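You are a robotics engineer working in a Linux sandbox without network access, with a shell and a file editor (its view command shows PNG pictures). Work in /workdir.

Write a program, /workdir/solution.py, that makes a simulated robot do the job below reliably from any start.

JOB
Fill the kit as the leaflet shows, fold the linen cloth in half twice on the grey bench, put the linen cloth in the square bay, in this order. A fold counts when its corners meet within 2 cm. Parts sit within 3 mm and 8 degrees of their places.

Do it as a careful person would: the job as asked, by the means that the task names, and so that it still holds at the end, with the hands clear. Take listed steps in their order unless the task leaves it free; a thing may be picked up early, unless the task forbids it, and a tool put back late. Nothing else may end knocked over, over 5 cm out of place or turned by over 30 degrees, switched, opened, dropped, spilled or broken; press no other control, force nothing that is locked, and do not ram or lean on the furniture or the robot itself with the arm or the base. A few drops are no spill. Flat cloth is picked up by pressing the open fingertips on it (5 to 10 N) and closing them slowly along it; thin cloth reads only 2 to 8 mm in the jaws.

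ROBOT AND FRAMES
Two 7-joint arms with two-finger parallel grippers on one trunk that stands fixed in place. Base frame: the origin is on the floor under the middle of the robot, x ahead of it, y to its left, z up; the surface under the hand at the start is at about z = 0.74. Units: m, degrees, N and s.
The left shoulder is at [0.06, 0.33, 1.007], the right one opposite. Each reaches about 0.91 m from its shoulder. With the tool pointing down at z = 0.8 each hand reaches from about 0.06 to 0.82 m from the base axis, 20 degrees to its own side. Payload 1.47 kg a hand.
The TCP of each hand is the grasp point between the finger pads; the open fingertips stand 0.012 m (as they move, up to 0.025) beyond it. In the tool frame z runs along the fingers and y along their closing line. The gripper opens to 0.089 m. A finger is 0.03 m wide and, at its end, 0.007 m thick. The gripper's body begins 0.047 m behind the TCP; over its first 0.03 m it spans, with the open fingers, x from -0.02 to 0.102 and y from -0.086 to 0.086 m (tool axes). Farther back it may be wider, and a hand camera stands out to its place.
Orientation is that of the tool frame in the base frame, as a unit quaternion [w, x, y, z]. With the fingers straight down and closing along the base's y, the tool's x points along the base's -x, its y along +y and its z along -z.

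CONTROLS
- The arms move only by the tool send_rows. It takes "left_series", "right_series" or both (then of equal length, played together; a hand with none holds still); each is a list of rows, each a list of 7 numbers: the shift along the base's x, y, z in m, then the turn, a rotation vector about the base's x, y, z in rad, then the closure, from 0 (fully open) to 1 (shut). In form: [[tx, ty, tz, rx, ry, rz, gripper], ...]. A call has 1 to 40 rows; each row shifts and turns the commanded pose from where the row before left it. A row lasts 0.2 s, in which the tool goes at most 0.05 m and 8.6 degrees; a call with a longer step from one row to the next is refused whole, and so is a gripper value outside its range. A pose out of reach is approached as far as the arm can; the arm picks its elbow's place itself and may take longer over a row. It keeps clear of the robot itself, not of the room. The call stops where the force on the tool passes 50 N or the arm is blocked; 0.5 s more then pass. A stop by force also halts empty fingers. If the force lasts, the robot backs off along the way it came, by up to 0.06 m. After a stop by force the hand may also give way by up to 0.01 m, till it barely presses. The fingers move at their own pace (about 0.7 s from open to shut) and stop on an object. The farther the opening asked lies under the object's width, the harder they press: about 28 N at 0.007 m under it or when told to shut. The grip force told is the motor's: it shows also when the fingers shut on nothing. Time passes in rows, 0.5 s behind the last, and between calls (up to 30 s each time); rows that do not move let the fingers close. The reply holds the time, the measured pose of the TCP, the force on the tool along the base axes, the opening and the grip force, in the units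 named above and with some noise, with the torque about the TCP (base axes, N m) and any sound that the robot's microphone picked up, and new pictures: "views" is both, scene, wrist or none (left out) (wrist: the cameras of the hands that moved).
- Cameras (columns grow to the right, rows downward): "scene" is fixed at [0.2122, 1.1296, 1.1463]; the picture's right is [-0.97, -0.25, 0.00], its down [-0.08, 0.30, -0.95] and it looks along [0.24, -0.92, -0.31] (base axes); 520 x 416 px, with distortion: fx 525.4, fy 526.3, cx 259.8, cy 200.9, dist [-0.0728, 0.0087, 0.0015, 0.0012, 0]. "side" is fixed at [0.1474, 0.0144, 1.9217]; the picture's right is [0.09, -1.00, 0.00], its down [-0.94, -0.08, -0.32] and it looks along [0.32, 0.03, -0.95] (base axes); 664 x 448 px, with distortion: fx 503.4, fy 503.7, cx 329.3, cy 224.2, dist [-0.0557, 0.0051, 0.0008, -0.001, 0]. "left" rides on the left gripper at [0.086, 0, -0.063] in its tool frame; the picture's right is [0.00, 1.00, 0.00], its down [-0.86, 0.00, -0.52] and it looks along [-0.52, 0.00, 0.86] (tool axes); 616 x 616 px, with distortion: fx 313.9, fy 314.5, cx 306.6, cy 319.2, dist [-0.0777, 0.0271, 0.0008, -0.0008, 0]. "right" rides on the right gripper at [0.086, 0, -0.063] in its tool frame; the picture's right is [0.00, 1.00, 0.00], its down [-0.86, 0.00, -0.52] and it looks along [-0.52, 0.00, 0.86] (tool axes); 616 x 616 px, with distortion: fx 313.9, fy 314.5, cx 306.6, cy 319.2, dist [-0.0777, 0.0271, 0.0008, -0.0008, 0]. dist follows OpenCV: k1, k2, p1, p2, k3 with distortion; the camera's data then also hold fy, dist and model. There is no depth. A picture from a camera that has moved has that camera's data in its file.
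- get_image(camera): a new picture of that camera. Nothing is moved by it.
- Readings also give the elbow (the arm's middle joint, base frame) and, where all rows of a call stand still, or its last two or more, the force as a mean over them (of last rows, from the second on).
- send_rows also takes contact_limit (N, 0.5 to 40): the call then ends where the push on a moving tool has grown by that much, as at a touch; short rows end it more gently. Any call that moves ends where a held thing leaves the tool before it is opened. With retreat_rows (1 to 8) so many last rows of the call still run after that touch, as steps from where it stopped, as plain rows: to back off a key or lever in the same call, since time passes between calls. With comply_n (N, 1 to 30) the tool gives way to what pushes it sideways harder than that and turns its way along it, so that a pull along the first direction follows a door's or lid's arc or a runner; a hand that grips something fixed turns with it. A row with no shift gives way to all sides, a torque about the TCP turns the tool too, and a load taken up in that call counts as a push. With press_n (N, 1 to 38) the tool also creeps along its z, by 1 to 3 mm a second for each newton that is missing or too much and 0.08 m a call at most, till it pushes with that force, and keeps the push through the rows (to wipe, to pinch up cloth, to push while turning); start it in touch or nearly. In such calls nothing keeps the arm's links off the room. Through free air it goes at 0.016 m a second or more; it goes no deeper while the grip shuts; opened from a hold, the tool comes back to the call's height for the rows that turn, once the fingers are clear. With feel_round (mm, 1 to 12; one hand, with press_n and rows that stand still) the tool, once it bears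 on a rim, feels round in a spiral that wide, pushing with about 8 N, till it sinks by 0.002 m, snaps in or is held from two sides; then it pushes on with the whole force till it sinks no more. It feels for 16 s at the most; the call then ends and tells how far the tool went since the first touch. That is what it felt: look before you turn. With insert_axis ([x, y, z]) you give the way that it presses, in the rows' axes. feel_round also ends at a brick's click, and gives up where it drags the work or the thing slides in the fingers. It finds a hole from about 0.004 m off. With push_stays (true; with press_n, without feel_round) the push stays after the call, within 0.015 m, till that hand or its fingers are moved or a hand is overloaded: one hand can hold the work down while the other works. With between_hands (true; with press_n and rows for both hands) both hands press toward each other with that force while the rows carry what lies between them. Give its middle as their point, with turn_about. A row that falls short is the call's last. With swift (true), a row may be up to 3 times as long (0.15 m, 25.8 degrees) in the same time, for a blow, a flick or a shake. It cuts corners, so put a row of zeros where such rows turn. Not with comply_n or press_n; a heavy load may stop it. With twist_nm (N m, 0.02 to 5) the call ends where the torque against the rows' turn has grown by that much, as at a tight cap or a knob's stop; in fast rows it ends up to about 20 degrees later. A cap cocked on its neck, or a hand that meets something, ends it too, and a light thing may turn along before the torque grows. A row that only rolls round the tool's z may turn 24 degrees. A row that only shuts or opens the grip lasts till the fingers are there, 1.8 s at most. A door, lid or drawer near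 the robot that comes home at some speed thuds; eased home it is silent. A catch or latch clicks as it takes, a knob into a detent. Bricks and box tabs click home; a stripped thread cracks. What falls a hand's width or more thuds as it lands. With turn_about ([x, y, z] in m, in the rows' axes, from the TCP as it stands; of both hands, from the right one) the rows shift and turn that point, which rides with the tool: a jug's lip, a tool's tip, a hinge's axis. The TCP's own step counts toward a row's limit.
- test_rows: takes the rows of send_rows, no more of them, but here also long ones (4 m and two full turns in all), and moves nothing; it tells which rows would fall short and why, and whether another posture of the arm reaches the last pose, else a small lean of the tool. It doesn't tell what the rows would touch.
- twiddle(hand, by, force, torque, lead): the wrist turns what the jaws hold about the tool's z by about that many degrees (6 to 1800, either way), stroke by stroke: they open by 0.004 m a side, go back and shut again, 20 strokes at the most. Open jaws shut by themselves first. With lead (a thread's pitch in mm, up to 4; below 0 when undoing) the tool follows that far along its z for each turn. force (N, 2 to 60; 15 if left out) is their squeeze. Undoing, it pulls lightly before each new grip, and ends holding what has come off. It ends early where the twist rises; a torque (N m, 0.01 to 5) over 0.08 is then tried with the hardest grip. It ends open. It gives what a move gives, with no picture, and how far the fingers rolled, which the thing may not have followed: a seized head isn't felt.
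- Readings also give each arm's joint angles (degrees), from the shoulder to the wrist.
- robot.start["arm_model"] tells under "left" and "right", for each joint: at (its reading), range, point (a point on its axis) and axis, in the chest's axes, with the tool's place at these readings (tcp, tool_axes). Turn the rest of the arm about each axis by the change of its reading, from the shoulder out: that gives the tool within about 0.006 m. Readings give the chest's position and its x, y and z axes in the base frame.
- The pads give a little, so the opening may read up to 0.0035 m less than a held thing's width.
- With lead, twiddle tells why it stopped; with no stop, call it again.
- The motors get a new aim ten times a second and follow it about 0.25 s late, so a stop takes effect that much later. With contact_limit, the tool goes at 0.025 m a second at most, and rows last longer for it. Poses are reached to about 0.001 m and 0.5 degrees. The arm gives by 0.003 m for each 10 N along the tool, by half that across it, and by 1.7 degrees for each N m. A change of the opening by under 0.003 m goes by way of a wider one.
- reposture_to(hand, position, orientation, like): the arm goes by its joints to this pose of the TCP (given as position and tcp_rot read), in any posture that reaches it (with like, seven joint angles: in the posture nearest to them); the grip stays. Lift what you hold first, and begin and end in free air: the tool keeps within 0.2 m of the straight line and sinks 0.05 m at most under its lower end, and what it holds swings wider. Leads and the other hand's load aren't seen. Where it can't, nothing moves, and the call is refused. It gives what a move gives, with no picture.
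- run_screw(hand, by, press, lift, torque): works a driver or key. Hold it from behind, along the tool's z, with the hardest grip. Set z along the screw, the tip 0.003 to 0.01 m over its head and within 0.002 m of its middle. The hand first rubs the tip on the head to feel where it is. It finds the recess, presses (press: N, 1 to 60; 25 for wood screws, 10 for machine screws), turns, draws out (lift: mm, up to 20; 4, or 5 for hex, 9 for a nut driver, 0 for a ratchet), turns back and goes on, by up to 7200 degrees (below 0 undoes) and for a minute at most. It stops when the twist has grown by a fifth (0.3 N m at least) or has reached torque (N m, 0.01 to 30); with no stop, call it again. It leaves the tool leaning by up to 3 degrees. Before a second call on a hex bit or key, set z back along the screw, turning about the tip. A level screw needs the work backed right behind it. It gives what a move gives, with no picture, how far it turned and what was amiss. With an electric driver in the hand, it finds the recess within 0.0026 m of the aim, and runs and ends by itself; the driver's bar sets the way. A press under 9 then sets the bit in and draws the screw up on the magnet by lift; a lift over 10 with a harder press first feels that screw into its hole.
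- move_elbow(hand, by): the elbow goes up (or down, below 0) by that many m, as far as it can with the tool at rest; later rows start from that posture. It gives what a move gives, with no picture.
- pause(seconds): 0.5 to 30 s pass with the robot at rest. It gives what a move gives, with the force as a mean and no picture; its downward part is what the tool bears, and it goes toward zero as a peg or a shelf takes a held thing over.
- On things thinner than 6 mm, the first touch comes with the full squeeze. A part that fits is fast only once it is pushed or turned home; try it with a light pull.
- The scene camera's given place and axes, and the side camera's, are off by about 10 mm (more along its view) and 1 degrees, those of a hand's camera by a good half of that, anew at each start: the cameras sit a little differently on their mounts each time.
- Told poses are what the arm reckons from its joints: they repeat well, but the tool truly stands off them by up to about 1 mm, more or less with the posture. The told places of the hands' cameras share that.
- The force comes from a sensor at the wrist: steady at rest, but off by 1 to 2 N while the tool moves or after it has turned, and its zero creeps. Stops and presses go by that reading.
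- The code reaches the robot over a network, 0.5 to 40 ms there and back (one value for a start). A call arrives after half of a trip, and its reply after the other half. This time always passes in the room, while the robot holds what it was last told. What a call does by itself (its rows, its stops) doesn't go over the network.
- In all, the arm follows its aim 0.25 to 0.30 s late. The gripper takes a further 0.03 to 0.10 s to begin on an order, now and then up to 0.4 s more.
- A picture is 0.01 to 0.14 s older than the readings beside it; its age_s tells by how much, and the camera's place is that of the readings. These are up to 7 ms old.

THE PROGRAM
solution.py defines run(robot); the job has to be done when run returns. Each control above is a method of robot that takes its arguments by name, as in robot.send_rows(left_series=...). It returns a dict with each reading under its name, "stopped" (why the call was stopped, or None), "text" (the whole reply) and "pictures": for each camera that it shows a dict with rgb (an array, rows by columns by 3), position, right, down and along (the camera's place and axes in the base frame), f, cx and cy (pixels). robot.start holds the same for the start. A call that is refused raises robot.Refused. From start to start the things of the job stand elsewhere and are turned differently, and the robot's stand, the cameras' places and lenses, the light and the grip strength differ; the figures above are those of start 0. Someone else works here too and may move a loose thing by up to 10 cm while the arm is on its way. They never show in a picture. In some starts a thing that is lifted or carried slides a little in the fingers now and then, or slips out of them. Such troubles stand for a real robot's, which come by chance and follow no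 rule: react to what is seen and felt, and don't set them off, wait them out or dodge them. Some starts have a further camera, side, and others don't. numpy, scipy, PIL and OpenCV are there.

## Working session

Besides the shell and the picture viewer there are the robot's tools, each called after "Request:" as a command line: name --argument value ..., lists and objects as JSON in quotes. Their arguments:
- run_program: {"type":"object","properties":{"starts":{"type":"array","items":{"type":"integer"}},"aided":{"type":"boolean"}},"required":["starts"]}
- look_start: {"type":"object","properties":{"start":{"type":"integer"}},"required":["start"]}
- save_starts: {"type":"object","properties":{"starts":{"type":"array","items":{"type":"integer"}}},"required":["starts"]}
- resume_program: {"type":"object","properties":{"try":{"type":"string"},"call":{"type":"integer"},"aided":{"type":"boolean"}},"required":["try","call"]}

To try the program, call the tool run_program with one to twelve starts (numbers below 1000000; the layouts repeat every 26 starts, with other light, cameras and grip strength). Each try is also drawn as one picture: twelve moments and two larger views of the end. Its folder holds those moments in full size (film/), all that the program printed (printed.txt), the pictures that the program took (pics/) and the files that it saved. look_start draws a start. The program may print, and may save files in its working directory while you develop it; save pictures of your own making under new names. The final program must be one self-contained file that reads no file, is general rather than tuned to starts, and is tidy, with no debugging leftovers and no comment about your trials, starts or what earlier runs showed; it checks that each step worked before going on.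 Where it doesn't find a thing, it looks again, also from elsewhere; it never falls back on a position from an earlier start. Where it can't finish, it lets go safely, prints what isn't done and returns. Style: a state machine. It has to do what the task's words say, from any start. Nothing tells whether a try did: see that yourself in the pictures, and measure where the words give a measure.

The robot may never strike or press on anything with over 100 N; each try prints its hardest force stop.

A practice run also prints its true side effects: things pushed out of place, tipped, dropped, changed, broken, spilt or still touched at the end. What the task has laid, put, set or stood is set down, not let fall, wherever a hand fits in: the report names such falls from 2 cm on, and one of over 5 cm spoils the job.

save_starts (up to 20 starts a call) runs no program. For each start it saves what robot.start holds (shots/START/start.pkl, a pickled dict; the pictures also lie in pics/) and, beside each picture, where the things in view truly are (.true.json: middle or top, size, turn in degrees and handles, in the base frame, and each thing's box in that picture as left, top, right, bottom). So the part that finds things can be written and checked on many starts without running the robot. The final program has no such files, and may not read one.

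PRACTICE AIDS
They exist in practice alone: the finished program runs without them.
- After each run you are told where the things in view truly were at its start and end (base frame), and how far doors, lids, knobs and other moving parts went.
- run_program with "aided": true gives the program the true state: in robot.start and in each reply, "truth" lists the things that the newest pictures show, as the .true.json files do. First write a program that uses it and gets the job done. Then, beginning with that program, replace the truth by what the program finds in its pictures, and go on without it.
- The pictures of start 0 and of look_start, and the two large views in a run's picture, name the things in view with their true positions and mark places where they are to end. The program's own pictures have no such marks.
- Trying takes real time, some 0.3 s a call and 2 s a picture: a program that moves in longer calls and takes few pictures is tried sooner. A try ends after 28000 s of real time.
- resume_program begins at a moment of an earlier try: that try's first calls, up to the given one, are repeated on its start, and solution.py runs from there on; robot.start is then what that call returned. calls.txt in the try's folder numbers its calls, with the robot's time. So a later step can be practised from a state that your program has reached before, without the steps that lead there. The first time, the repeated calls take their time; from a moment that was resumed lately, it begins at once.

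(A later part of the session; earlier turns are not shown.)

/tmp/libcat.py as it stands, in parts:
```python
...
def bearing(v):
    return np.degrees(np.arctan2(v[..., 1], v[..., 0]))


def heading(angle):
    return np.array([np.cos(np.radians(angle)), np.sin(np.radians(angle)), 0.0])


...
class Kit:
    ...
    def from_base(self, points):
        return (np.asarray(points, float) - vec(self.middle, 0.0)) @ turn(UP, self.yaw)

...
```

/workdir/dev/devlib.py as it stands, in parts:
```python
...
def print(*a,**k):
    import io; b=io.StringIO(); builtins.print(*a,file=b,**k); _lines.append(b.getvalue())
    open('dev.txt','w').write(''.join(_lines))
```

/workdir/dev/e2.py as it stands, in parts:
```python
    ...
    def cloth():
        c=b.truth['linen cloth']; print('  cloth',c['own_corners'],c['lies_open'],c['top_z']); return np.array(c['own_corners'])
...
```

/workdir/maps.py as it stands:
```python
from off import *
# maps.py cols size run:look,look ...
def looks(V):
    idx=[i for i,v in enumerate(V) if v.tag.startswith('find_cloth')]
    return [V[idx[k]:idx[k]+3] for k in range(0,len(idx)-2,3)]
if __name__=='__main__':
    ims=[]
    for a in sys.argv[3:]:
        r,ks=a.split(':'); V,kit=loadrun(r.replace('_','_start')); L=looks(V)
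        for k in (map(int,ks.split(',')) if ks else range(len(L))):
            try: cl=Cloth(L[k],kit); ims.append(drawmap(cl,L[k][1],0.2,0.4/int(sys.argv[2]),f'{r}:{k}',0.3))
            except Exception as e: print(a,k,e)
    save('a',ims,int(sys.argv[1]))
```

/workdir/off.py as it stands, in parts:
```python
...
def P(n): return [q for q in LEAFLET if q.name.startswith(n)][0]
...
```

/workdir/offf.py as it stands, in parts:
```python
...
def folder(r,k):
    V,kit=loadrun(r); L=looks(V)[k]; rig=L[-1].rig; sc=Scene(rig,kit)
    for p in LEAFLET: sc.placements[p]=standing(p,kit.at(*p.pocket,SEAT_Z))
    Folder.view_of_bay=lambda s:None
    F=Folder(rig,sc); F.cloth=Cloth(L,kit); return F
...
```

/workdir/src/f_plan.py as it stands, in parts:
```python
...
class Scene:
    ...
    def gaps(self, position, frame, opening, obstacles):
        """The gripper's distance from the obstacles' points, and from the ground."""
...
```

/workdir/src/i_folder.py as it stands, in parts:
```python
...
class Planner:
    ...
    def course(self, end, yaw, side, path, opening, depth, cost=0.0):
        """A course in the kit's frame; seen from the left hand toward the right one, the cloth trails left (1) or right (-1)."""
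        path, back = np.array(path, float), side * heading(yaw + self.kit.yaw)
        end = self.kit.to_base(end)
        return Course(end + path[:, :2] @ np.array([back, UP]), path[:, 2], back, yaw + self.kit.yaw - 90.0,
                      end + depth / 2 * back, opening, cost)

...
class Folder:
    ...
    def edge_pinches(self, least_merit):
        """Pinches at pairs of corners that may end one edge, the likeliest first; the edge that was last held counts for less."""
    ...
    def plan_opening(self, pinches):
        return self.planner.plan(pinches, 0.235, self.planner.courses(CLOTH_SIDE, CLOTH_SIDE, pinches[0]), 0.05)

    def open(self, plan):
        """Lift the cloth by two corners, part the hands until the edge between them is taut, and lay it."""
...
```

View /workdir/v/a.png

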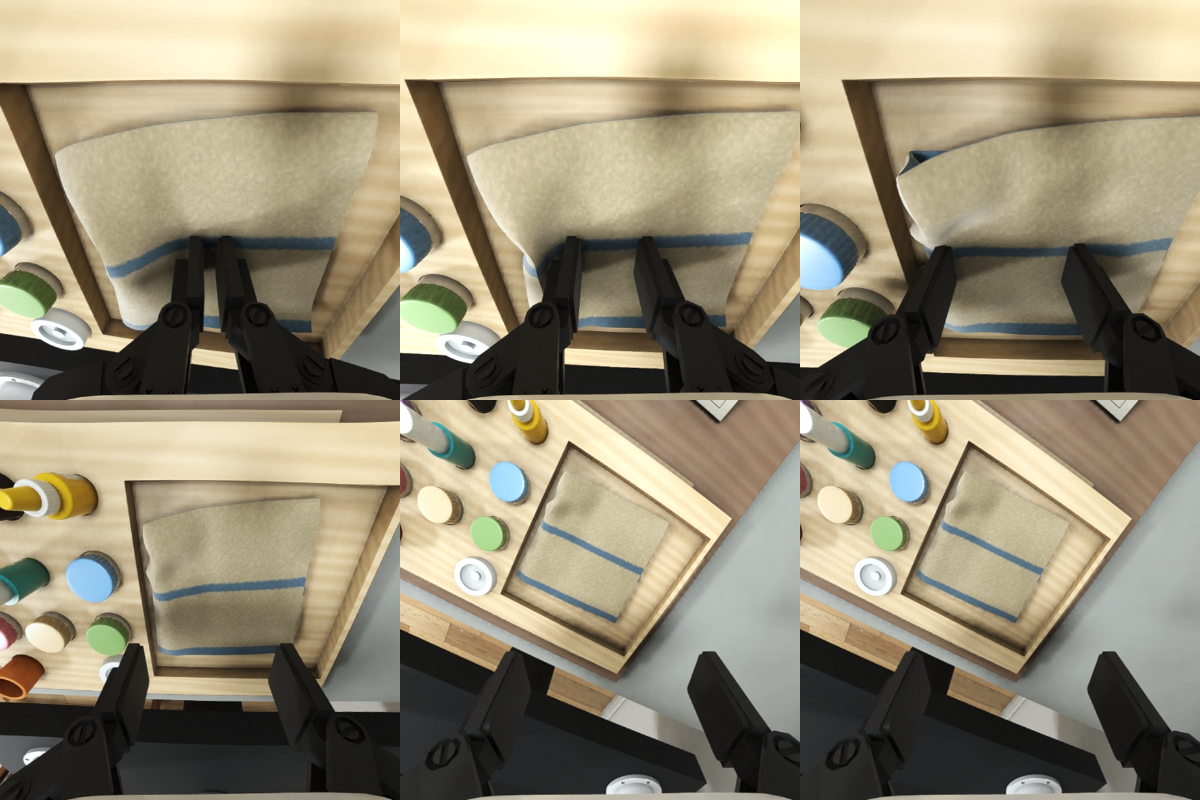

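```bash
cd /workdir && for s in 54 58 61 75 76 65; do echo "== $s"; sed -n '/^CAL/,$p' runs/113_start$s/dev.txt | grep -v ^CAL | cut -c1-110 | tr '\n' '|' | sed 's/  */ /g; s/|\([0-9]\+ [a-z]\)/\n\1/g'; echo; done
```

```text
== 54
 a0.26 123x229 f0.68
456 open_cloth| try c3:22 c0:26 | c2.3 b12 jaw 2.0 1.5| span 225 jaw 2.0 1.5| a0.92 264x273 f0.93
550 open_cloth| try c2:24 c1:23 | c2.6 b12 jaw 1.5 2.0| span 235 jaw 1.5 2.0| a0.91 256x280 f0.92
637 open_cloth| try c3:29 c0:24 | c2.8 b12 jaw 2.0 2.0| span 235 jaw 2.0 2.0| a0.95 271x276 f0.93
718 open_cloth| try c3:24 c2:26 | c2.3 b12 jaw 2.0 8.4| span 221 jaw 2.0 1.5| a0.90 263x271 f0.91
802 open_cloth| try c3:19 c0:23 | c2.3 b12 jaw 2.0 2.0| span 235 jaw 2.0 2.0| a0.86 262x260 f0.93
887 open_cloth| try c3:25 c2:21 | c2.3 b12 jaw 9.9 2.8| span 214 jaw 9.2 2.4| a0.83 259x268 f0.87
973 open_cloth| try c3:26 c0:23 | c2.3 b12 jaw 2.4 2.0| span 218 jaw 2.4 2.0| a0.77 261x236 f0.91
1058 open_cloth| try c0:25 c1:19 none| try c3:35 c2:31 | c2.8 b12 jaw 2.0 8.4| span 191 jaw 2.0 2.8| a0.66 221x254 f0.86
1140 open_cloth
1140 drape_cloth| c2.6 b36 jaw 1.5| a0.43 330x155 f0.61
1194 open_cloth| try c0:64 c1:90 none| a0.43 323x154 f0.64
1220 open_cloth| try c0:82 c1:86 none| a0.44 329x154 f0.63
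1247 open_cloth
1247 drape_cloth| c2.6 b36 jaw 2.0| a0.46 352x128 f0.74
1306 open_cloth| try c1:46 c0:23 | c4.3 b12 jaw 2.4 2.4|OPEN_CLOTH: the cloth is taut between the hands
1347 recover_cloth| a0.28 220x145 f0.64
1376 open_cloth
1376 drape_cloth| c2.6 b36 jaw 2.4| a0.40 339x127 f0.68
1436 open_cloth
1436 drape_cloth| c2.6 b36 jaw 3.6
1482 give_up|Not done: the first fold, the second fold, the cloth in the bay|END 1485 elbow-wall 196|
== 58
 a0.27 186x151 f0.70
414 open_cloth| try c3:23 c1:38 | c2.7 b180 jaw 2.0 7.9| span 235 jaw 2.0 2.9| a0.45 150x276 f0.79 STRIP 01 al -37 bk 65 23 al -142 bk -29 z 0,0,0,1
509 open_cloth| try c3:29 c0:27 | c3.5 b180 jaw 0.0 2.0| jaw 0.0 2.0 z0.77|OPEN_CLOTH: the cloth is not in the fingers
534 recover_cloth| a0.46 153x282 f0.78 STRIP 01 al -36 bk 56 23 al -141 bk -25 z 0,0,0,2
556 open_cloth| try c3:24 c0:25 | c3.1 b180 jaw 0.0 8.4| jaw 0.0 8.4 z0.77|OPEN_CLOTH: the cloth is not in the fingers
580 recover_cloth| a0.47 155x280 f0.79 STRIP 01 al -32 bk 53 23 al -137 bk -32 z 9,0,0,2
602 open_cloth| try c3:25 c0:30 | c2.8 b180 jaw 0.0 2.0| jaw 0.0 2.0 z0.77|OPEN_CLOTH: the cloth is not in the fingers
632 recover_cloth| a0.47 157x280 f0.78 STRIP 01 al -36 bk 50 23 al -136 bk -33 z 7,0,0,5
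657 open_cloth| try c3:23 c0:26 | c2.8 b180 jaw 0.0 2.0| jaw 0.0 2.0 z0.77|OPEN_CLOTH: the cloth is not in the fingers
687 recover_cloth| a0.47 157x282 f0.77 STRIP 01 al -35 bk 46 23 al -138 bk -34 z 7,0,0,3
707 open_cloth| try c3:23 c0:26 | c2.7 b180 jaw 0.0 2.0| jaw 0.0 2.0 z0.77|OPEN_CLOTH: the cloth is not in the fingers
738 recover_cloth| a0.47 157x279 f0.78 STRIP 01 al -36 bk 48 23 al -133 bk -35 z 3,0,0,5
758 open_cloth| try c3:24 c0:25 | c2.7 b180 jaw 0.0 2.0| jaw 0.0 2.0 z0.77|OPEN_CLOTH: the cloth is not in the fingers
783 recover_cloth| a0.48 158x280 f0.78 STRIP 01 al -37 bk 50 23 al -133 bk -34 z 1,0,0,5
802 open_cloth| try c3:23 c0:25 | c2.5 b180 jaw 0.9 2.0| jaw 0.9 2.0 z0.77|OPEN_CLOTH: the cloth is not in the fingers
826 recover_cloth| a0.47 156x279 f0.79 STRIP 01 al -42 bk 53 23 al -132 bk -33 z 0,0,0,5
846 open_cloth| try c3:24 c0:25 | c2.6 b180 jaw 1.5 2.4| jaw 0.9 2.0 z1.07|OPEN_CLOTH: the cloth is not in the fingers
892 recover_cloth| a0.41 133x278 f0.81 STRIP 01 al 11 bk 11 23 al -45 bk -88 z 43,0,1,33
929 open_cloth| try c3:37 c1:35 | c2.2 b-168 jaw 2.9 1.5| span 225 jaw 2.4 1.5| a0.85 253x274 f0.89
1011 open_cloth| try c2:27 c1:24 | c2.1 b180 jaw 2.0 2.0| span 235 jaw 2.0 2.0| a0.90 257x277 f0.92
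1087 open_cloth| try c0:24 c1:22 | c3.5 b180 jaw 1.5 2.4| span 229 jaw 1.5 2.4| a0.89 267x263 f0.93
1169 open_cloth| try c3:23 c0:17 none| try c2:19 c1:18 | c4.6 b-168 jaw 2.4 9.9| span 228 jaw 2.0 3.3| a0.80 254x256 f0.90
1258 open_cloth| try c3:23 c0:14 | c2.2 b-168 jaw 2.0 5.5| span 215 jaw 2.0 2.0| a0.90 258x266 f0.95
1338 open_cloth| try c2:25 c1:20 | c2.1 b180 jaw 2.4 2.0| span 230 jaw 2.4 2.0
1410 give_up|Not done: the first fold, the second fold, the cloth in the bay|END 1412 elbow-wall 242|
== 61
 a0.22 204x153 f0.51
400 open_cloth| try c3:23 c0:26 none| a0.23 127x235 f0.56
428 open_cloth| try c3:23 c0:25 | c3.5 b-168 jaw 0.0 1.6| jaw 0.0 1.6 z0.77|OPEN_CLOTH: the cloth is not in the fingers
455 recover_cloth| a0.24 221x141 f0.57
476 open_cloth| try c3:23 c0:27 | c4.8 b-168 jaw 2.0 2.0| span 235 jaw 2.0 2.0| a0.99 278x275 f0.95
576 open_cloth| try c2:26 c1:23 | c4.2 b-168 jaw 2.0 5.6| span 229 jaw 2.0 2.0| a1.00 276x279 f0.94 0321 skew 19 true 15 z 5,13,9,0
666 square_cloth| a1.02 280x278 f0.95 0321 skew 5 true 3 z 5,13,8,0
701 fold_once| c1.2 b180 jaw 2.0 2.0| a0.44 146x242 f0.91 STRIP 01 al -1 bk -2 23 al 12 bk 0 z 8,0,44,39
773 fold_twice| bite 2.0 at -23,-170 dir -89 len 252| a0.26 139x142 f0.97 PACKET S28 b 2,1,2,-6 s 3,4,-3,-3 z 6,0,27,19
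813 smooth_cloth| a0.26 139x142 f0.97 PACKET S15 b -1,-1,2,1 s 1,1,-2,-1 z 5,0,14,5
838 stow_cloth| bay True 162,151 -93,-74 69,77 FINAL S25 b 5,6,-14,5 s -1,0,5,-3 z 7,1,15,7 at -68,-59| bay True 162,151 -93,-74 69,77 FINAL S25 b 5,6,-14,5 s -1,0,5,-3 z 7,1,15,7 at -68,-59
879 check_kit| KIT True xy 1.1 z 0.5 tilt 0|END 902 elbow-wall 240|
== 75
 a0.25 123x219 f0.67
488 open_cloth| try c3:21 c0:25 | c2.3 b12 jaw 2.0 2.4| span 226 jaw 2.0 2.0| a0.87 265x271 f0.88
580 open_cloth| try c3:23 c2:26 | c2.3 b12 jaw 2.9 2.0| span 225 jaw 2.0 2.0| a0.90 261x276 f0.92
672 open_cloth| try c3:22 c0:25 | c2.3 b12 jaw 2.4 2.0| span 226 jaw 2.0 2.0| a0.98 279x274 f0.93 2103 skew 23 true 20 z 18,0,2,6
762 square_cloth| a0.97 282x271 f0.92 2103 skew 27 true 27 z 13,0,1,6
798 fold_once| c2.8 b-180 jaw 2.0 2.0| a0.42 139x239 f0.93 STRIP 01 al -10 bk -4 23 al 15 bk -2 z 15,0,38,38
875 fold_twice| bite 2.0 at -2,-170 dir -85 len 250| a0.27 140x144 f0.96 PACKET S12 b 6,-6,3,-3 s 0,0,0,1 z 0,0,7,4
923 smooth_cloth| a0.27 140x144 f0.97 PACKET S12 b 6,-6,4,-3 s -1,-1,0,1 z 0,0,4,4
948 stow_cloth| bay True 166,145 -94,-66 72,79 FINAL S21 b 8,6,-11,-2 s -2,-4,6,0 z 5,1,9,6 at -70,-54| bay True 166,144 -94,-66 72,78 FINAL S21 b 8,6,-11,-2 s -2,-4,6,0 z 5,1,9,6 at -70,-54
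990 check_kit| KIT True xy 1.1 z 0.5 tilt 0|END 1012 elbow-wall 155|
== 76
 a0.22 204x129 f0.62
526 open_cloth| try c3:20 c0:15 | c3.1 b-180 jaw 3.2 1.6| span 222 jaw 2.0 1.6| a1.01 280x281 f0.94 1230 skew -9 true -13 z 0,0,0,14
615 square_cloth| a0.97 271x278 f0.94 1230 skew 8 true 3 z 0,0,0,14
653 fold_once| c0.3 b-180 jaw 2.0 2.4| a0.44 144x249 f0.90 STRIP 01 al 1 bk 3 23 al 2 bk 1 z 4,4,40,38
732 fold_twice| bite 2.0 at -40,-170 dir -84 len 252| a0.26 142x139 f0.96 PACKET S13 b -1,1,2,-2 s 2,1,0,-3 z 3,4,12,15
771 smooth_cloth| a0.28 148x152 f0.91 PACKET S21 b -3,-2,2,3 s -7,-8,10,5 z 0,1,9,15
797 open_cloth| try c0:110 c1:122 | c1.9 b-180 jaw 8.0 2.0| span 198 jaw 1.6 2.4| a0.76 259x270 f0.79
877 open_cloth
877 drape_cloth| c0.0 b-180 jaw 2.0| a0.78 276x274 f0.75
935 open_cloth| try c2:33 c1:25 | c2.7 b-168 jaw 2.0 10.8| span 235 jaw 2.0 2.0| a1.01 279x277 f0.96 0321 skew 13 true 4 z 6,0,13,2
1036 square_cloth| a1.01 274x277 f0.97 0321 skew 6 true -0 z 6,0,9,2
1074 fold_once| c0.3 b-180 jaw 2.0 2.0| a0.47 146x260 f0.90 STRIP 01 al -35 bk 0 23 al 24 bk -54 z 4,0,18,25
1149 open_cloth| try c3:38 c1:21 none| a0.51 176x258 f0.83
1177 open_cloth| try c3:23 c0:21 | c2.2 b-168 jaw 2.0 2.0| span 235 jaw 2.0 2.0| a1.01 277x278 f0.96 1230 skew -2 true -11 z 9,10,0,14
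1266 square_cloth| a0.99 276x275 f0.95 1230 skew 10 true 2 z 9,10,0,14
1301 fold_once| c0.3 b-180 jaw 2.0 2.4| a0.44 145x242 f0.90 STRIP 01 al 1 bk 7 23 al 1 bk -3 z 7,14,33,32
1376 fold_twice| bite 2.4 at -24,-170 dir -88 len 250
1414 give_up|Not done: the cloth in the bay|END 1416 elbow-wall 236|
== 65
 a0.27 211x143 f0.64
427 open_cloth| try c3:19 c0:17 | c1.4 b-180 jaw 2.0 6.3| span 229 jaw 2.0 2.0| a1.00 273x276 f0.97 1230 skew -9 true -13 z 0,0,0,14
511 square_cloth| a0.98 273x275 f0.95 1230 skew 9 true 8 z 2,0,0,14
548 fold_once| c0.0 b-180 jaw 2.0 2.0| a0.44 142x242 f0.93 STRIP 01 al 3 bk 0 23 al -2 bk -1 z 0,6,40,40
621 fold_twice| bite 2.0 at -27,-170 dir -89 len 251| a0.26 141x140 f0.98 PACKET S16 b -3,1,2,1 s -2,-2,2,2 z 0,5,12,15
660 smooth_cloth| a0.29 148x168 f0.86 PACKET S34 b -2,3,5,-6 s -13,-14,8,19 z 0,2,1,7
686 open_cloth| try c3:114 c0:120 | c0.6 b-180 jaw 6.3 2.3| span 184 jaw 2.0 1.7| a0.36 244x162 f0.67
762 open_cloth
762 drape_cloth| c0.5 b-180 jaw 2.3| a0.42 281x138 f0.79
813 open_cloth| try c1:22 c2:11 | c1.1 b-180 jaw 2.0 7.9| span 201 jaw 2.0 2.0| a0.58 269x229 f0.69
896 open_cloth| try c3:25 c0:74 | c2.3 b-180 jaw 2.0 2.0| span 235 jaw 1.7 2.0| a0.60 244x266 f0.67
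985 open_cloth| try c2:23 c1:22 | c0.3 b-180 jaw 2.3 2.3| span 235 jaw 2.0 2.3| a0.99 270x279 f0.96 0321 skew 8 true 6 z 3,7,22,1
1067 fold_once| c0.0 b-180 jaw 2.0 2.0| a0.45 142x249 f0.92 STRIP 01 al -3 bk 1 23 al 12 bk 3 z 13,11,35,37
1138 fold_twice| bite 2.0 at -37,-170 dir -86 len 255| a0.27 141x141 f0.98 PACKET S17 b -2,-3,4,0 s 0,2,1,-3 z 7,3,18,13
1176 smooth_cloth| a0.27 141x141 f0.98 PACKET S11 b -1,-4,4,2 s 0,1,2,-3 z 1,1,8,4
1201 stow_cloth| bay True 163,125 -90,-50 73,75 FINAL S11 b -1,3,-3,1 s 0,-2,3,-2 z 4,4,12,5 at -68,-43| bay True 166,136 -93,-50 73,86 FINAL S11 b -1,3,-3,1 s 0,-2,3,-2 z 4,4,12,5 at -68,-43
1243 check_kit| KIT True xy 1.1 z 0.5 tilt 0|END 1265 elbow-wall 117|
```

```bash
cd /workdir && ./py maps.py 4 400 113_54:1,2,3,4,5,6 113_58:1,2,3,4,5,6
```

```text
(no output)
```

View /workdir/v/a.png

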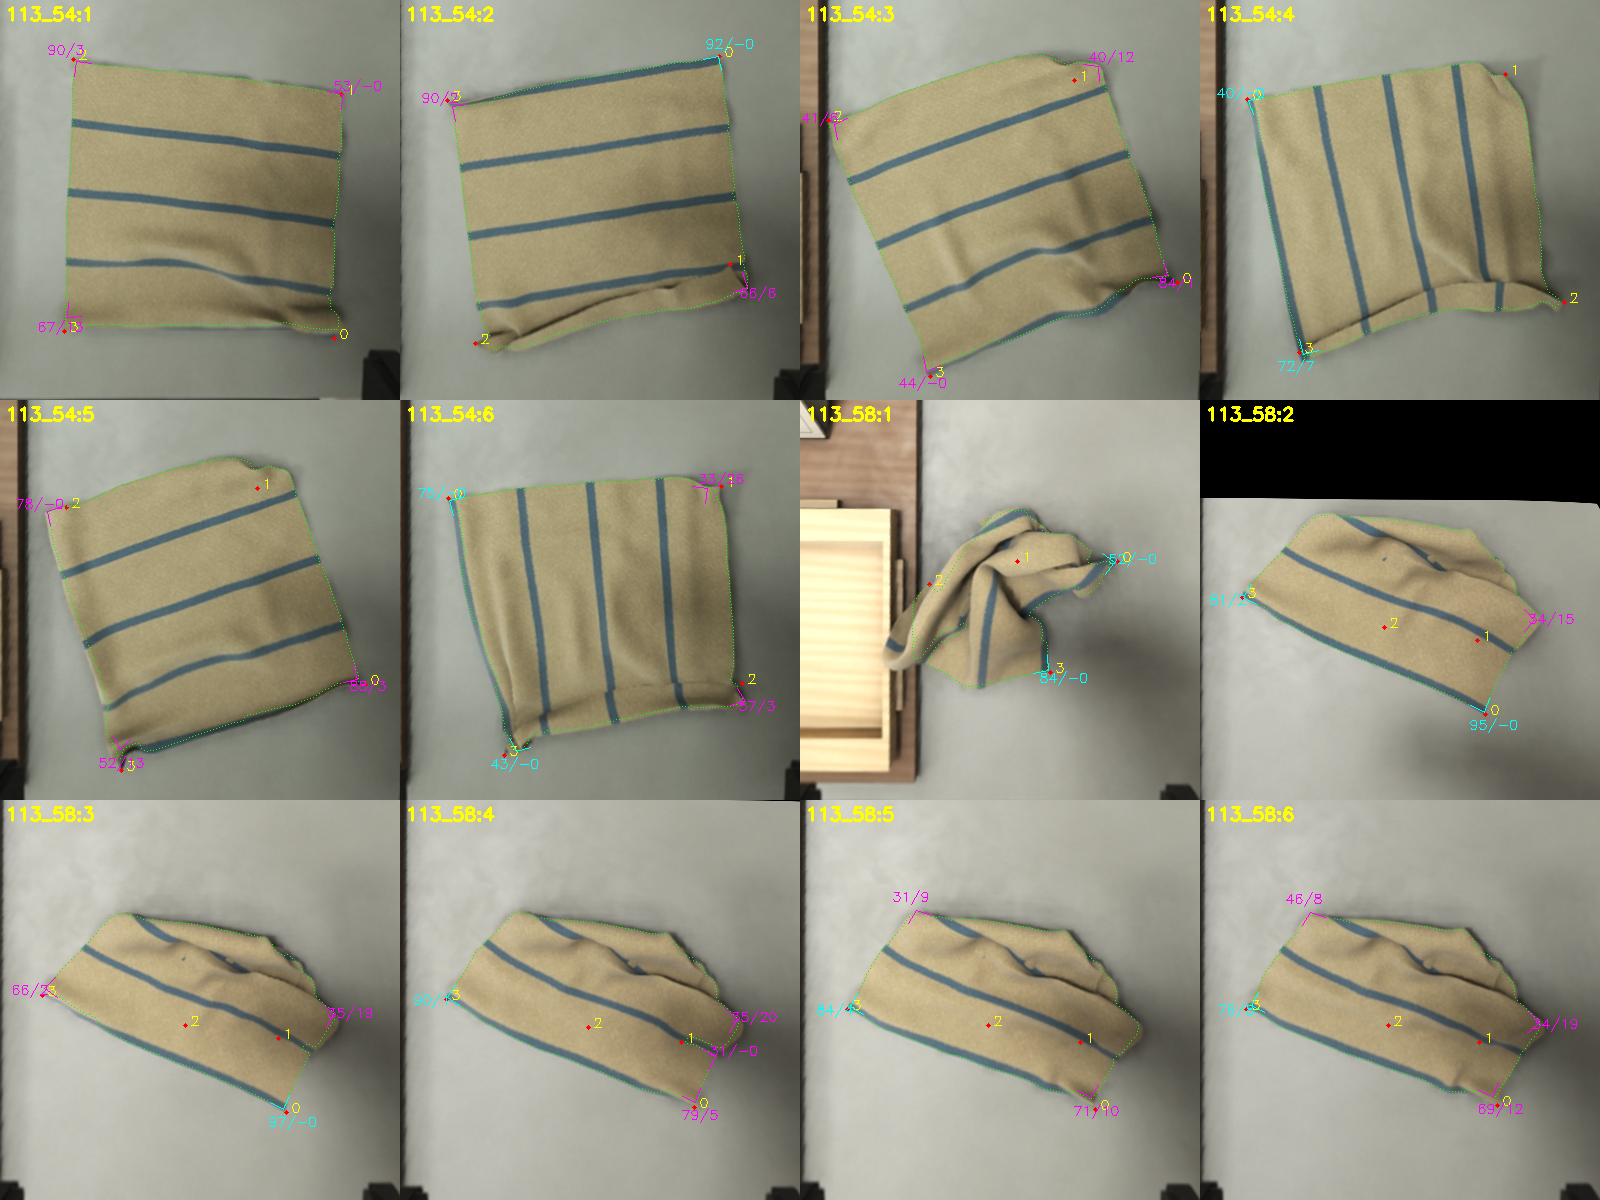

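```bash
cd /workdir && ./py maps.py 4 400 113_58:10,11,12,13,14 113_75:1,2,3 113_61:3 113_76:4,5,7 && grep -h -A2 "open_cloth" runs/11[0-3]_start*/dev.txt | head -0; for r in runs/1{09,10,11,12,13}_start*; do [ -f $r/dev.txt ] && python3 - $r <<'EOF'
import sys,re
t=open(sys.argv[1]+'/dev.txt').read()
o=re.findall(r'try c(\d):(\d+) c(\d):(\d+) \n +c[\d.]+ b(-?\d+) jaw ([\d. ]+)\n +span (\d+) jaw ([\d. ]+)\n(?:  !.*\n)* +a([\d.]+)',t)
o=[x for x in o if int(x[1])<32 and int(x[3])<32 and (int(x[0])-int(x[2]))%2]
print(sys.argv[1][5:].replace('start',''),' '.join(f'{x[0]}{x[2]}b{x[4]}s{x[6]}:{x[8]}' for x in o),end=' | ')
EOF
done
```

```text
109_29  | 110_47  | 111_27 30b180s216:0.99 12b180s235:1.02 | 111_28 30b12s221:0.98 03b12s235:0.80 12b12s235:0.89 | 111_30 30b-180s235:0.97 03b-180s207:0.67 | 111_31 30b180s212:0.94 | 111_32 30b180s205:0.72 21b180s235:0.99 | 111_35 23b-168s195:0.43 12b-168s225:0.86 03b-168s235:0.92 | 111_37 30b180s235:1.01 10b180s226:1.01 | 111_38 30b180s198:0.51 23b180s210:0.87 03b180s235:0.87 | 111_42 30b180s235:0.98 | 111_48 32b-156s235:1.01 03b-156s235:0.97 | 111_49 30b12s226:0.96 21b12s225:0.97 23b12s205:0.97 | 111_50 30b-180s221:0.98 03b-180s209:0.85 10b-180s230:1.01 03b-180s235:0.99 | 112_48  | 113_54 30b12s225:0.92 21b12s235:0.91 30b12s235:0.95 32b12s221:0.90 30b12s235:0.86 32b12s214:0.83 30b12s218:0.77 | 113_57 30b-180s227:0.81 21b-180s235:1.00 | 113_58 21b180s235:0.90 01b180s229:0.89 21b-168s228:0.80 30b-168s215:0.90 | 113_61 30b-168s235:0.99 21b-168s229:1.00 | 113_64 30b180s235:0.99 | 113_65 30b-180s229:1.00 12b-180s201:0.58 21b-180s235:0.99 | 113_66 30b180s225:0.99 | 113_69  | 113_72 30b-168s208:0.79 23b180s228:1.00 | 113_74  | 113_75 30b12s226:0.87 32b12s225:0.90 30b12s226:0.98 | 113_76 30b-180s222:1.01 30b-168s235:1.01 | 
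```

View /workdir/v/a.png

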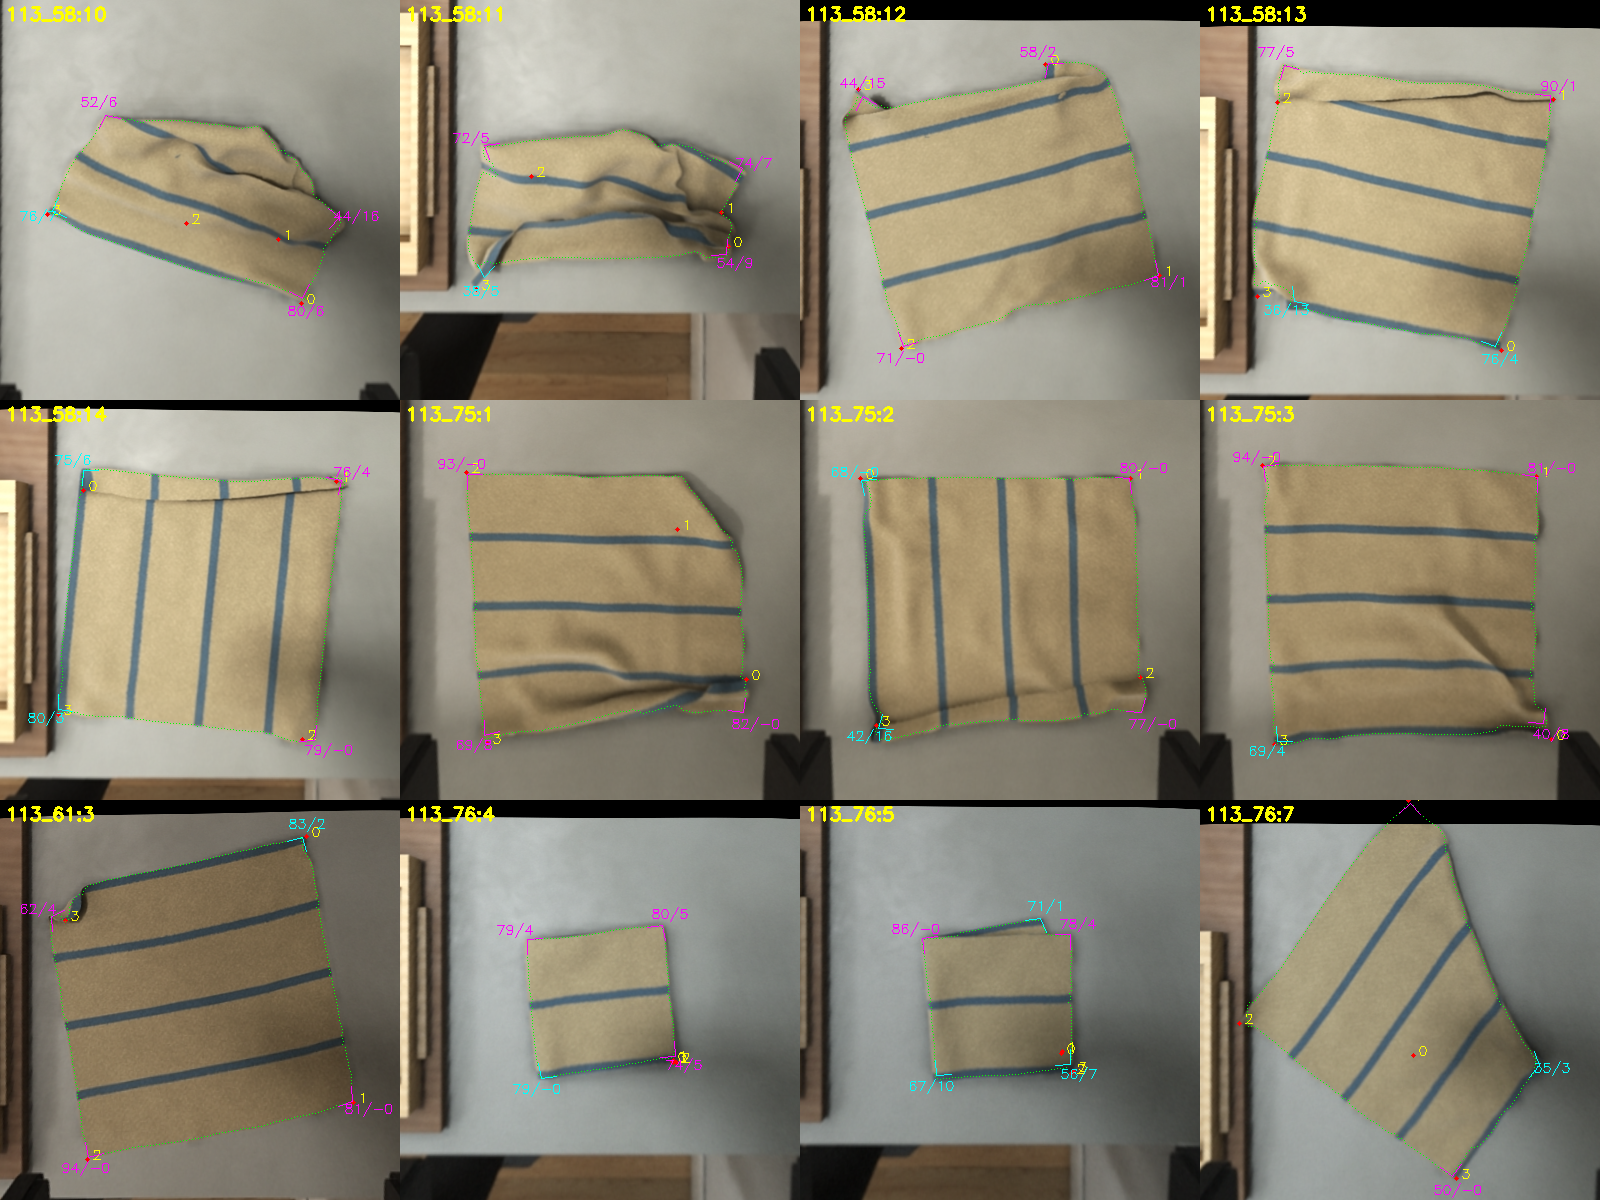

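```bash
cd /workdir && cat offf.py; cat off.py | head -60; cat py
```

```text
from off import *
from maps import looks
import libcat
def folder(r,k):
    V,kit=loadrun(r); L=looks(V)[k]; rig=L[-1].rig; sc=Scene(rig,kit)
    for p in LEAFLET: sc.placements[p]=standing(p,kit.at(*p.pocket,SEAT_Z))
    Folder.view_of_bay=lambda s:None
    F=Folder(rig,sc); F.cloth=Cloth(L,kit); return F
class Got(Exception): pass
def grab(s,plan): raise Got(plan)
Folder.pinch=grab
def span(h,w):
    along=w.frame[:,2]; arm=w.position-WRIST_BEHIND_TCP*along-h.shoulder; ahead=arm@along
    return np.hypot(ahead,norm(arm-ahead*along)-WRIST_OFFSET), norm(arm[:2])
if __name__=='__main__':
  for r,k,b in (('108_start28',2,12),('105_start23',3,12),('108_start29',2,180)):
    F=folder(r,k); F.back=heading(b)
    try: F.fold_once()
    except Got as g: p=g.args[0]
    print(r,pplan(p,F.kit)); c=p.carries[1]; h=c.hand
    for w in c.ways:
        a=h.easy_posture(w.position,w.frame); print('  ',w.position.round(3),np.round(span(h,w),3),round(h.roll(w.position,w.frame)),None if a is None else (a.round(),h.chain.elbow(a).round(2)))
  print(h.chain.limits)
# offline helpers: load library and logged views
import pickle,glob,cv2,numpy as np,types,sys
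src=''.join(open(f).read() for f in sorted(glob.glob('/workdir/src/*.py')))
open('/tmp/libcat.py','w').write(src)
sys.path.insert(0,'/tmp'); sys.dont_write_bytecode=True
from libcat import *
np.set_printoptions(precision=4,suppress=True,linewidth=200)
class FakeRig(Rig):
    def __init__(s,state):
        s.state=state; s.left,s.right=Hand(s,'left'),Hand(s,'right')
def views(path,tags=None,side=None):
    if not path.endswith('.pkl'): path=f'/workdir/runs/{path}/log.pkl'
    out=[]
    for l in pickle.load(open(path,'rb')):
        if tags and l['tag'] not in tags: continue
        if side and l['side']!=side: continue
        rig=FakeRig(l['state']); h=getattr(rig,l['side']); h.mount_error=l['err']
        pic=dict(l['pic']); pic['rgb']=cv2.imdecode(pic['png'],1)
        v=View(pic,h); v.truth=l['truth']; v.tag=l['tag']; v.rig=rig; out.append(v)
    return out
def save(name,ims,cols=3,w=None):
    ims=[np.ascontiguousarray(i) for i in ims]
    if w: ims=[cv2.resize(i,(w,int(i.shape[0]*w/i.shape[1])),interpolation=cv2.INTER_AREA if w<i.shape[1] else cv2.INTER_CUBIC) for i in ims]
    H=max(i.shape[0] for i in ims); W=max(i.shape[1] for i in ims)
    ims=[np.pad(i if i.ndim==3 else np.dstack([i]*3),((0,H-i.shape[0]),(0,W-i.shape[1]),(0,0))) for i in ims]
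    while len(ims)%cols: ims.append(ims[0]*0)
    cv2.imwrite(f'/workdir/v/{name}.png',np.vstack([np.hstack(ims[i:i+cols]) for i in range(0,len(ims),cols)])[:,:,::-1])
import os
def calibrated(run,tags=None):
    """left views of a survey run with calibration applied"""
    f=f'/workdir/runs/{run}/cal.pkl'
    V=views(run,side='left')
    if os.path.exists(f): mid,yaw,err=pickle.load(open(f,'rb')); kit=Kit(mid,yaw)
    else:
        W=[v for v in V if v.tag in('over','lkit')]; K=np.array(W[1].truth['class kit']['centre'])
        kit,err=calibrate(W,K+[0,0.09,0]); pickle.dump((kit.middle,kit.yaw,err),open(f,'wb'))
    T={}
    for v in V: v.calibrate(err); T.update(v.truth)
    cast=colour_cast([v for v in V if v.tag=='lkit'],kit)
    for v in V: v.hand.colour_cast=cast
    return [v for v in V if not tags or v.tag in tags],kit,T

def draw(v,pls,scale=1,im=None):
    if im is None: im=cv2.resize(v.rgb,None,fx=scale,fy=scale,interpolation=cv2.INTER_CUBIC)
    for p in pls:
        if p is None: continue
        pts,_,sh=outline(p.part.shape,p.middle,p.axis,v)
        for q in v.project(pts[sh]): cv2.circle(im,tuple(((q+0.5)*scale-0.5).round().astype(int)),1 if scale>1 else 0,(0,255,0),-1)
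    return im

def logged(run):
    """views of a Job run with calibration and cast as the program had them, and the kit"""
    V=views(run); K=None
    W=[v for v in V if v.tag.startswith('find_kit') and v.hand.side=='left']
    f=f'/workdir/runs/{run}/cal.pkl'
    if os.path.exists(f): mid,yaw,err=pickle.load(open(f,'rb')); kit=Kit(mid,yaw)
    else:
        kit,err=calibrate(W[-5:],np.array(W[-1].truth['class kit']['centre'])+[0,0.09,0]); pickle.dump((kit.middle,kit.yaw,err),open(f,'wb'))
    for v in W: v.calibrate(err)
    cast=colour_cast(W[-5:],kit); T={}
#!/bin/bash
cd /workdir; PYTHONPATH=$PYTHONPATH:/workdir python3 "$@"
```

```bash
cd /workdir && cat > t1.py <<'EOF'
from offf import *
import re
def one(a):
    r,k=a
    try:
        F=folder(r,k)
        for pinches in F.edge_pinches(0.02):
            p=F.plan_opening(pinches)
            if p.course is not None:
                d=lambda s:','.join(map(str,s.attitude.tolist()))
                side=np.sign(np.cross(pinches[1].point-pinches[0].point,F.cloth.map.middle-pinches[0].point)[2]); cs=np.sign(np.cross(heading(p.course.ridge),p.course.back)[2])
                g=[np.round(1000*np.array(F.planner.scene.gaps(t.ways[0].position,t.ways[0].frame,0.035,F.planner.obstacles))).astype(int).tolist() for t in p.takes]
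                return f"{r}:{k} c{p.cost:.1f} b{bearing(p.course.back):.0f} {'N' if side==cs else 'F'} "+' '.join(d(a)+'>'+d(b) for a,b in zip(p.takes,p.carries))+f" gaps {g} at {np.round(F.kit.from_base(pinches[0].point)*1000)[:2]}"
    except Exception as e: return f'{r}:{k} {e}'
from multiprocessing import Pool
jobs=[('113_start54',k) for k in (0,1,2)]+[('113_start58',k) for k in (2,3,4,11,12,13)]+[('113_start75',k) for k in (0,1,2)]+[('113_start61',k) for k in (1,2,3)]+[(f'113_start{s}',0) for s in (57,64,65,66,76)]
with Pool(2) as P:
    for s in P.imap(one,jobs): print(s)
EOF
time ./py t1.py; sed -n 1,158p src/f_plan.py | grep -n -A22 "def gaps"; grep -n -A14 "def surface" src/*.py
```

```text
113_start54:0 c2.3 b12 N 180,0,15>180,0,15 180,15,-15>180,15,-15 gaps [[30, 1], [30, 1]] at [ -25. -326.]
113_start54:1 c2.6 b12 F 0,0,-15>0,-15,-15 0,0,15>0,0,15 gaps [[30, 1], [10, 1]] at [ 146. -300.]
113_start54:2 c2.8 b12 F 180,0,0>180,0,15 180,15,-15>180,15,-15 gaps [[30, 1], [29, 1]] at [ 124. -270.]
113_start58:2 c3.3 b180 F 180,30,42>180,15,42 0,0,0>0,0,0 gaps [[30, 0], [30, 1]] at [ 103. -262.]
113_start58:3 c3.5 b180 F 180,30,42>180,15,42 0,0,0>0,0,0 gaps [[30, 0], [30, 1]] at [ 108. -266.]
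113_start58:4 c3.1 b180 F 180,30,30>180,30,30 180,0,0>180,0,0 gaps [[30, 1], [30, 1]] at [ 104. -262.]
113_start58:11 c2.2 b-168 F 180,0,30>180,0,30 0,0,0>0,0,0 gaps [[30, 1], [30, 1]] at [-113. -237.]
113_start58:12 c2.1 b180 F 180,15,15>180,15,30 180,0,0>180,0,0 gaps [[30, 1], [30, 1]] at [ -86. -287.]
113_start58:13 c2.8 b180 N 180,15,42>180,15,42 0,0,0>0,0,0 gaps [[30, 0], [30, 1]] at [ 141. -242.]
113_start75:0 c2.3 b12 N 180,0,15>180,0,15 180,15,-15>180,15,-15 gaps [[30, 1], [30, 1]] at [ -65. -333.]
113_start75:1 c2.7 b12 N 180,0,15>180,0,15 180,15,-15>180,15,-15 gaps [[30, 1], [19, 1]] at [ -85. -290.]
113_start75:2 c2.3 b12 F 180,0,15>180,0,15 180,15,-15>180,15,-15 gaps [[30, 1], [30, 1]] at [ -87. -289.]
113_start61:1 c3.5 b-168 F 180,0,42>180,15,42 0,0,0>0,0,0 gaps [[30, 0], [30, 1]] at [ -82. -377.]
113_start61:2 c4.8 b-168 F 180,-15,42>180,15,42 0,0,0>0,0,0 gaps [[30, 0], [30, 1]] at [ -80. -391.]
113_start61:3 c4.2 b-168 F 180,15,15>180,15,42 0,0,0>0,0,0 gaps [[30, 1], [30, 1]] at [-114. -273.]
113_start57:0 c1.1 b-180 F 180,0,30>180,0,30 0,0,0>0,0,0 gaps [[30, 1], [30, 1]] at [ -84. -412.]
113_start64:0 c1.1 b180 F 180,0,30>180,0,30 0,0,0>0,0,0 gaps [[30, 1], [30, 1]] at [ -45. -412.]
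113_start65:0 c1.4 b-180 F 180,-15,30>180,-15,30 180,0,0>180,0,0 gaps [[30, 1], [30, 1]] at [-113. -419.]
113_start66:0 c0.8 b180 F 180,15,15>180,15,15 180,0,-15>180,0,-15 gaps [[30, 1], [30, 1]] at [ -68. -279.]
113_start76:0 c3.1 b-180 F 180,-15,42>180,0,42 0,0,0>0,0,0 gaps [[30, 0], [30, 1]] at [ -28. -384.]
64:    def gaps(self, position, frame, opening, obstacles):
65-        """The gripper's distance from the obstacles' points, and from the ground."""
66-        boxes = gripper_boxes(opening)
67-        local = (obstacles - position) @ frame
68-        local = local[np.all(abs(local - (0.02, 0.0, -0.1)) < (0.12, 0.13, 0.17), 1)][:, None]
69-        outside = norm(np.maximum(np.maximum(boxes[:, 0] - local, local - boxes[:, 1]), 0.0))
70-        points = gripper_points(position, frame, opening)
71-        return outside.min(initial=0.03), np.min(points[:, 2] - self.kit.surface(points, 0.002))
72-
73-    def best_approach(self, hand, grip, placement, openings, shunned=()):
74-        """Cost, tool pose and opening of the best way to stand with a grip at a placement."""
75-        level = unit(np.cross(UP, placement.axis)) if placement.tilt > 5.0 else heading(0.0)
76-        obstacles, best = self.obstacles(without=placement.part), (np.inf, None, None, None)
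77-        for spin in range(0, 360, 180 if placement.tilt > 70.0 else 15):
78-            position, frame = grip.tool_pose(placement, turn(placement.axis, spin) @ level)
79-            reach = min(hand.reach_margin(position + lift * UP, frame) for lift in (0.0, APPROACH))
80-            roll, lean = abs(hand.roll(position, frame)), angle_between(frame[:, 2], -UP)
81-            if reach < 0.003 or roll > 150.0 or lean > 62.0:
82-                continue
83-            effort = (roll / 150.0) ** 4 + 0.3 * roll / 150.0 + 2.0 * ramp(reach, 0.04, 0.0) + lean / 60.0
84-            effort += sum(3.0 for other in shunned if norm(to_rotvec(frame @ other.T)) < 0.6)
85-            for narrower, opening in enumerate(openings):
86-                if effort < best[0]:
src/d_kit.py:114:    def surface(self, points, margin=0.0):
src/d_kit.py-115-        """Height of what is under the points, with each step moved outward by margin."""
src/d_kit.py-116-        x, y, _ = np.moveaxis(self.from_base(points), -1, 0)
src/d_kit.py-117-
src/d_kit.py-118-        def within(xs, ys, grown):
src/d_kit.py-119-            return (x > xs[0] - grown) & (x < xs[1] + grown) & (y > ys[0] - grown) & (y < ys[1] + grown)
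src/d_kit.py-120-
src/d_kit.py-121-        return np.select([within(BAY_X, BAY_Y, -margin), within(KIT_X, KIT_Y, margin),
src/d_kit.py-122-                          within(RAIL_X, KIT_Y, margin + 0.008), within(BOARD_X, BOARD_Y, margin)],
src/d_kit.py-123-                         [FLOOR_Z, RIM_Z, RAIL_Z, BOARD_Z], BENCH_Z)
src/d_kit.py-124-
src/d_kit.py-125-
src/d_kit.py-126-def level_grid(xs, ys, z):
src/d_kit.py-127-    """Points of a level, laid out like an image with x along its rows' index."""
src/d_kit.py-128-    x, y = np.meshgrid(xs, ys, indexing="ij")
real	0m57.936s
user	1m47.622s
sys	0m2.119s
```

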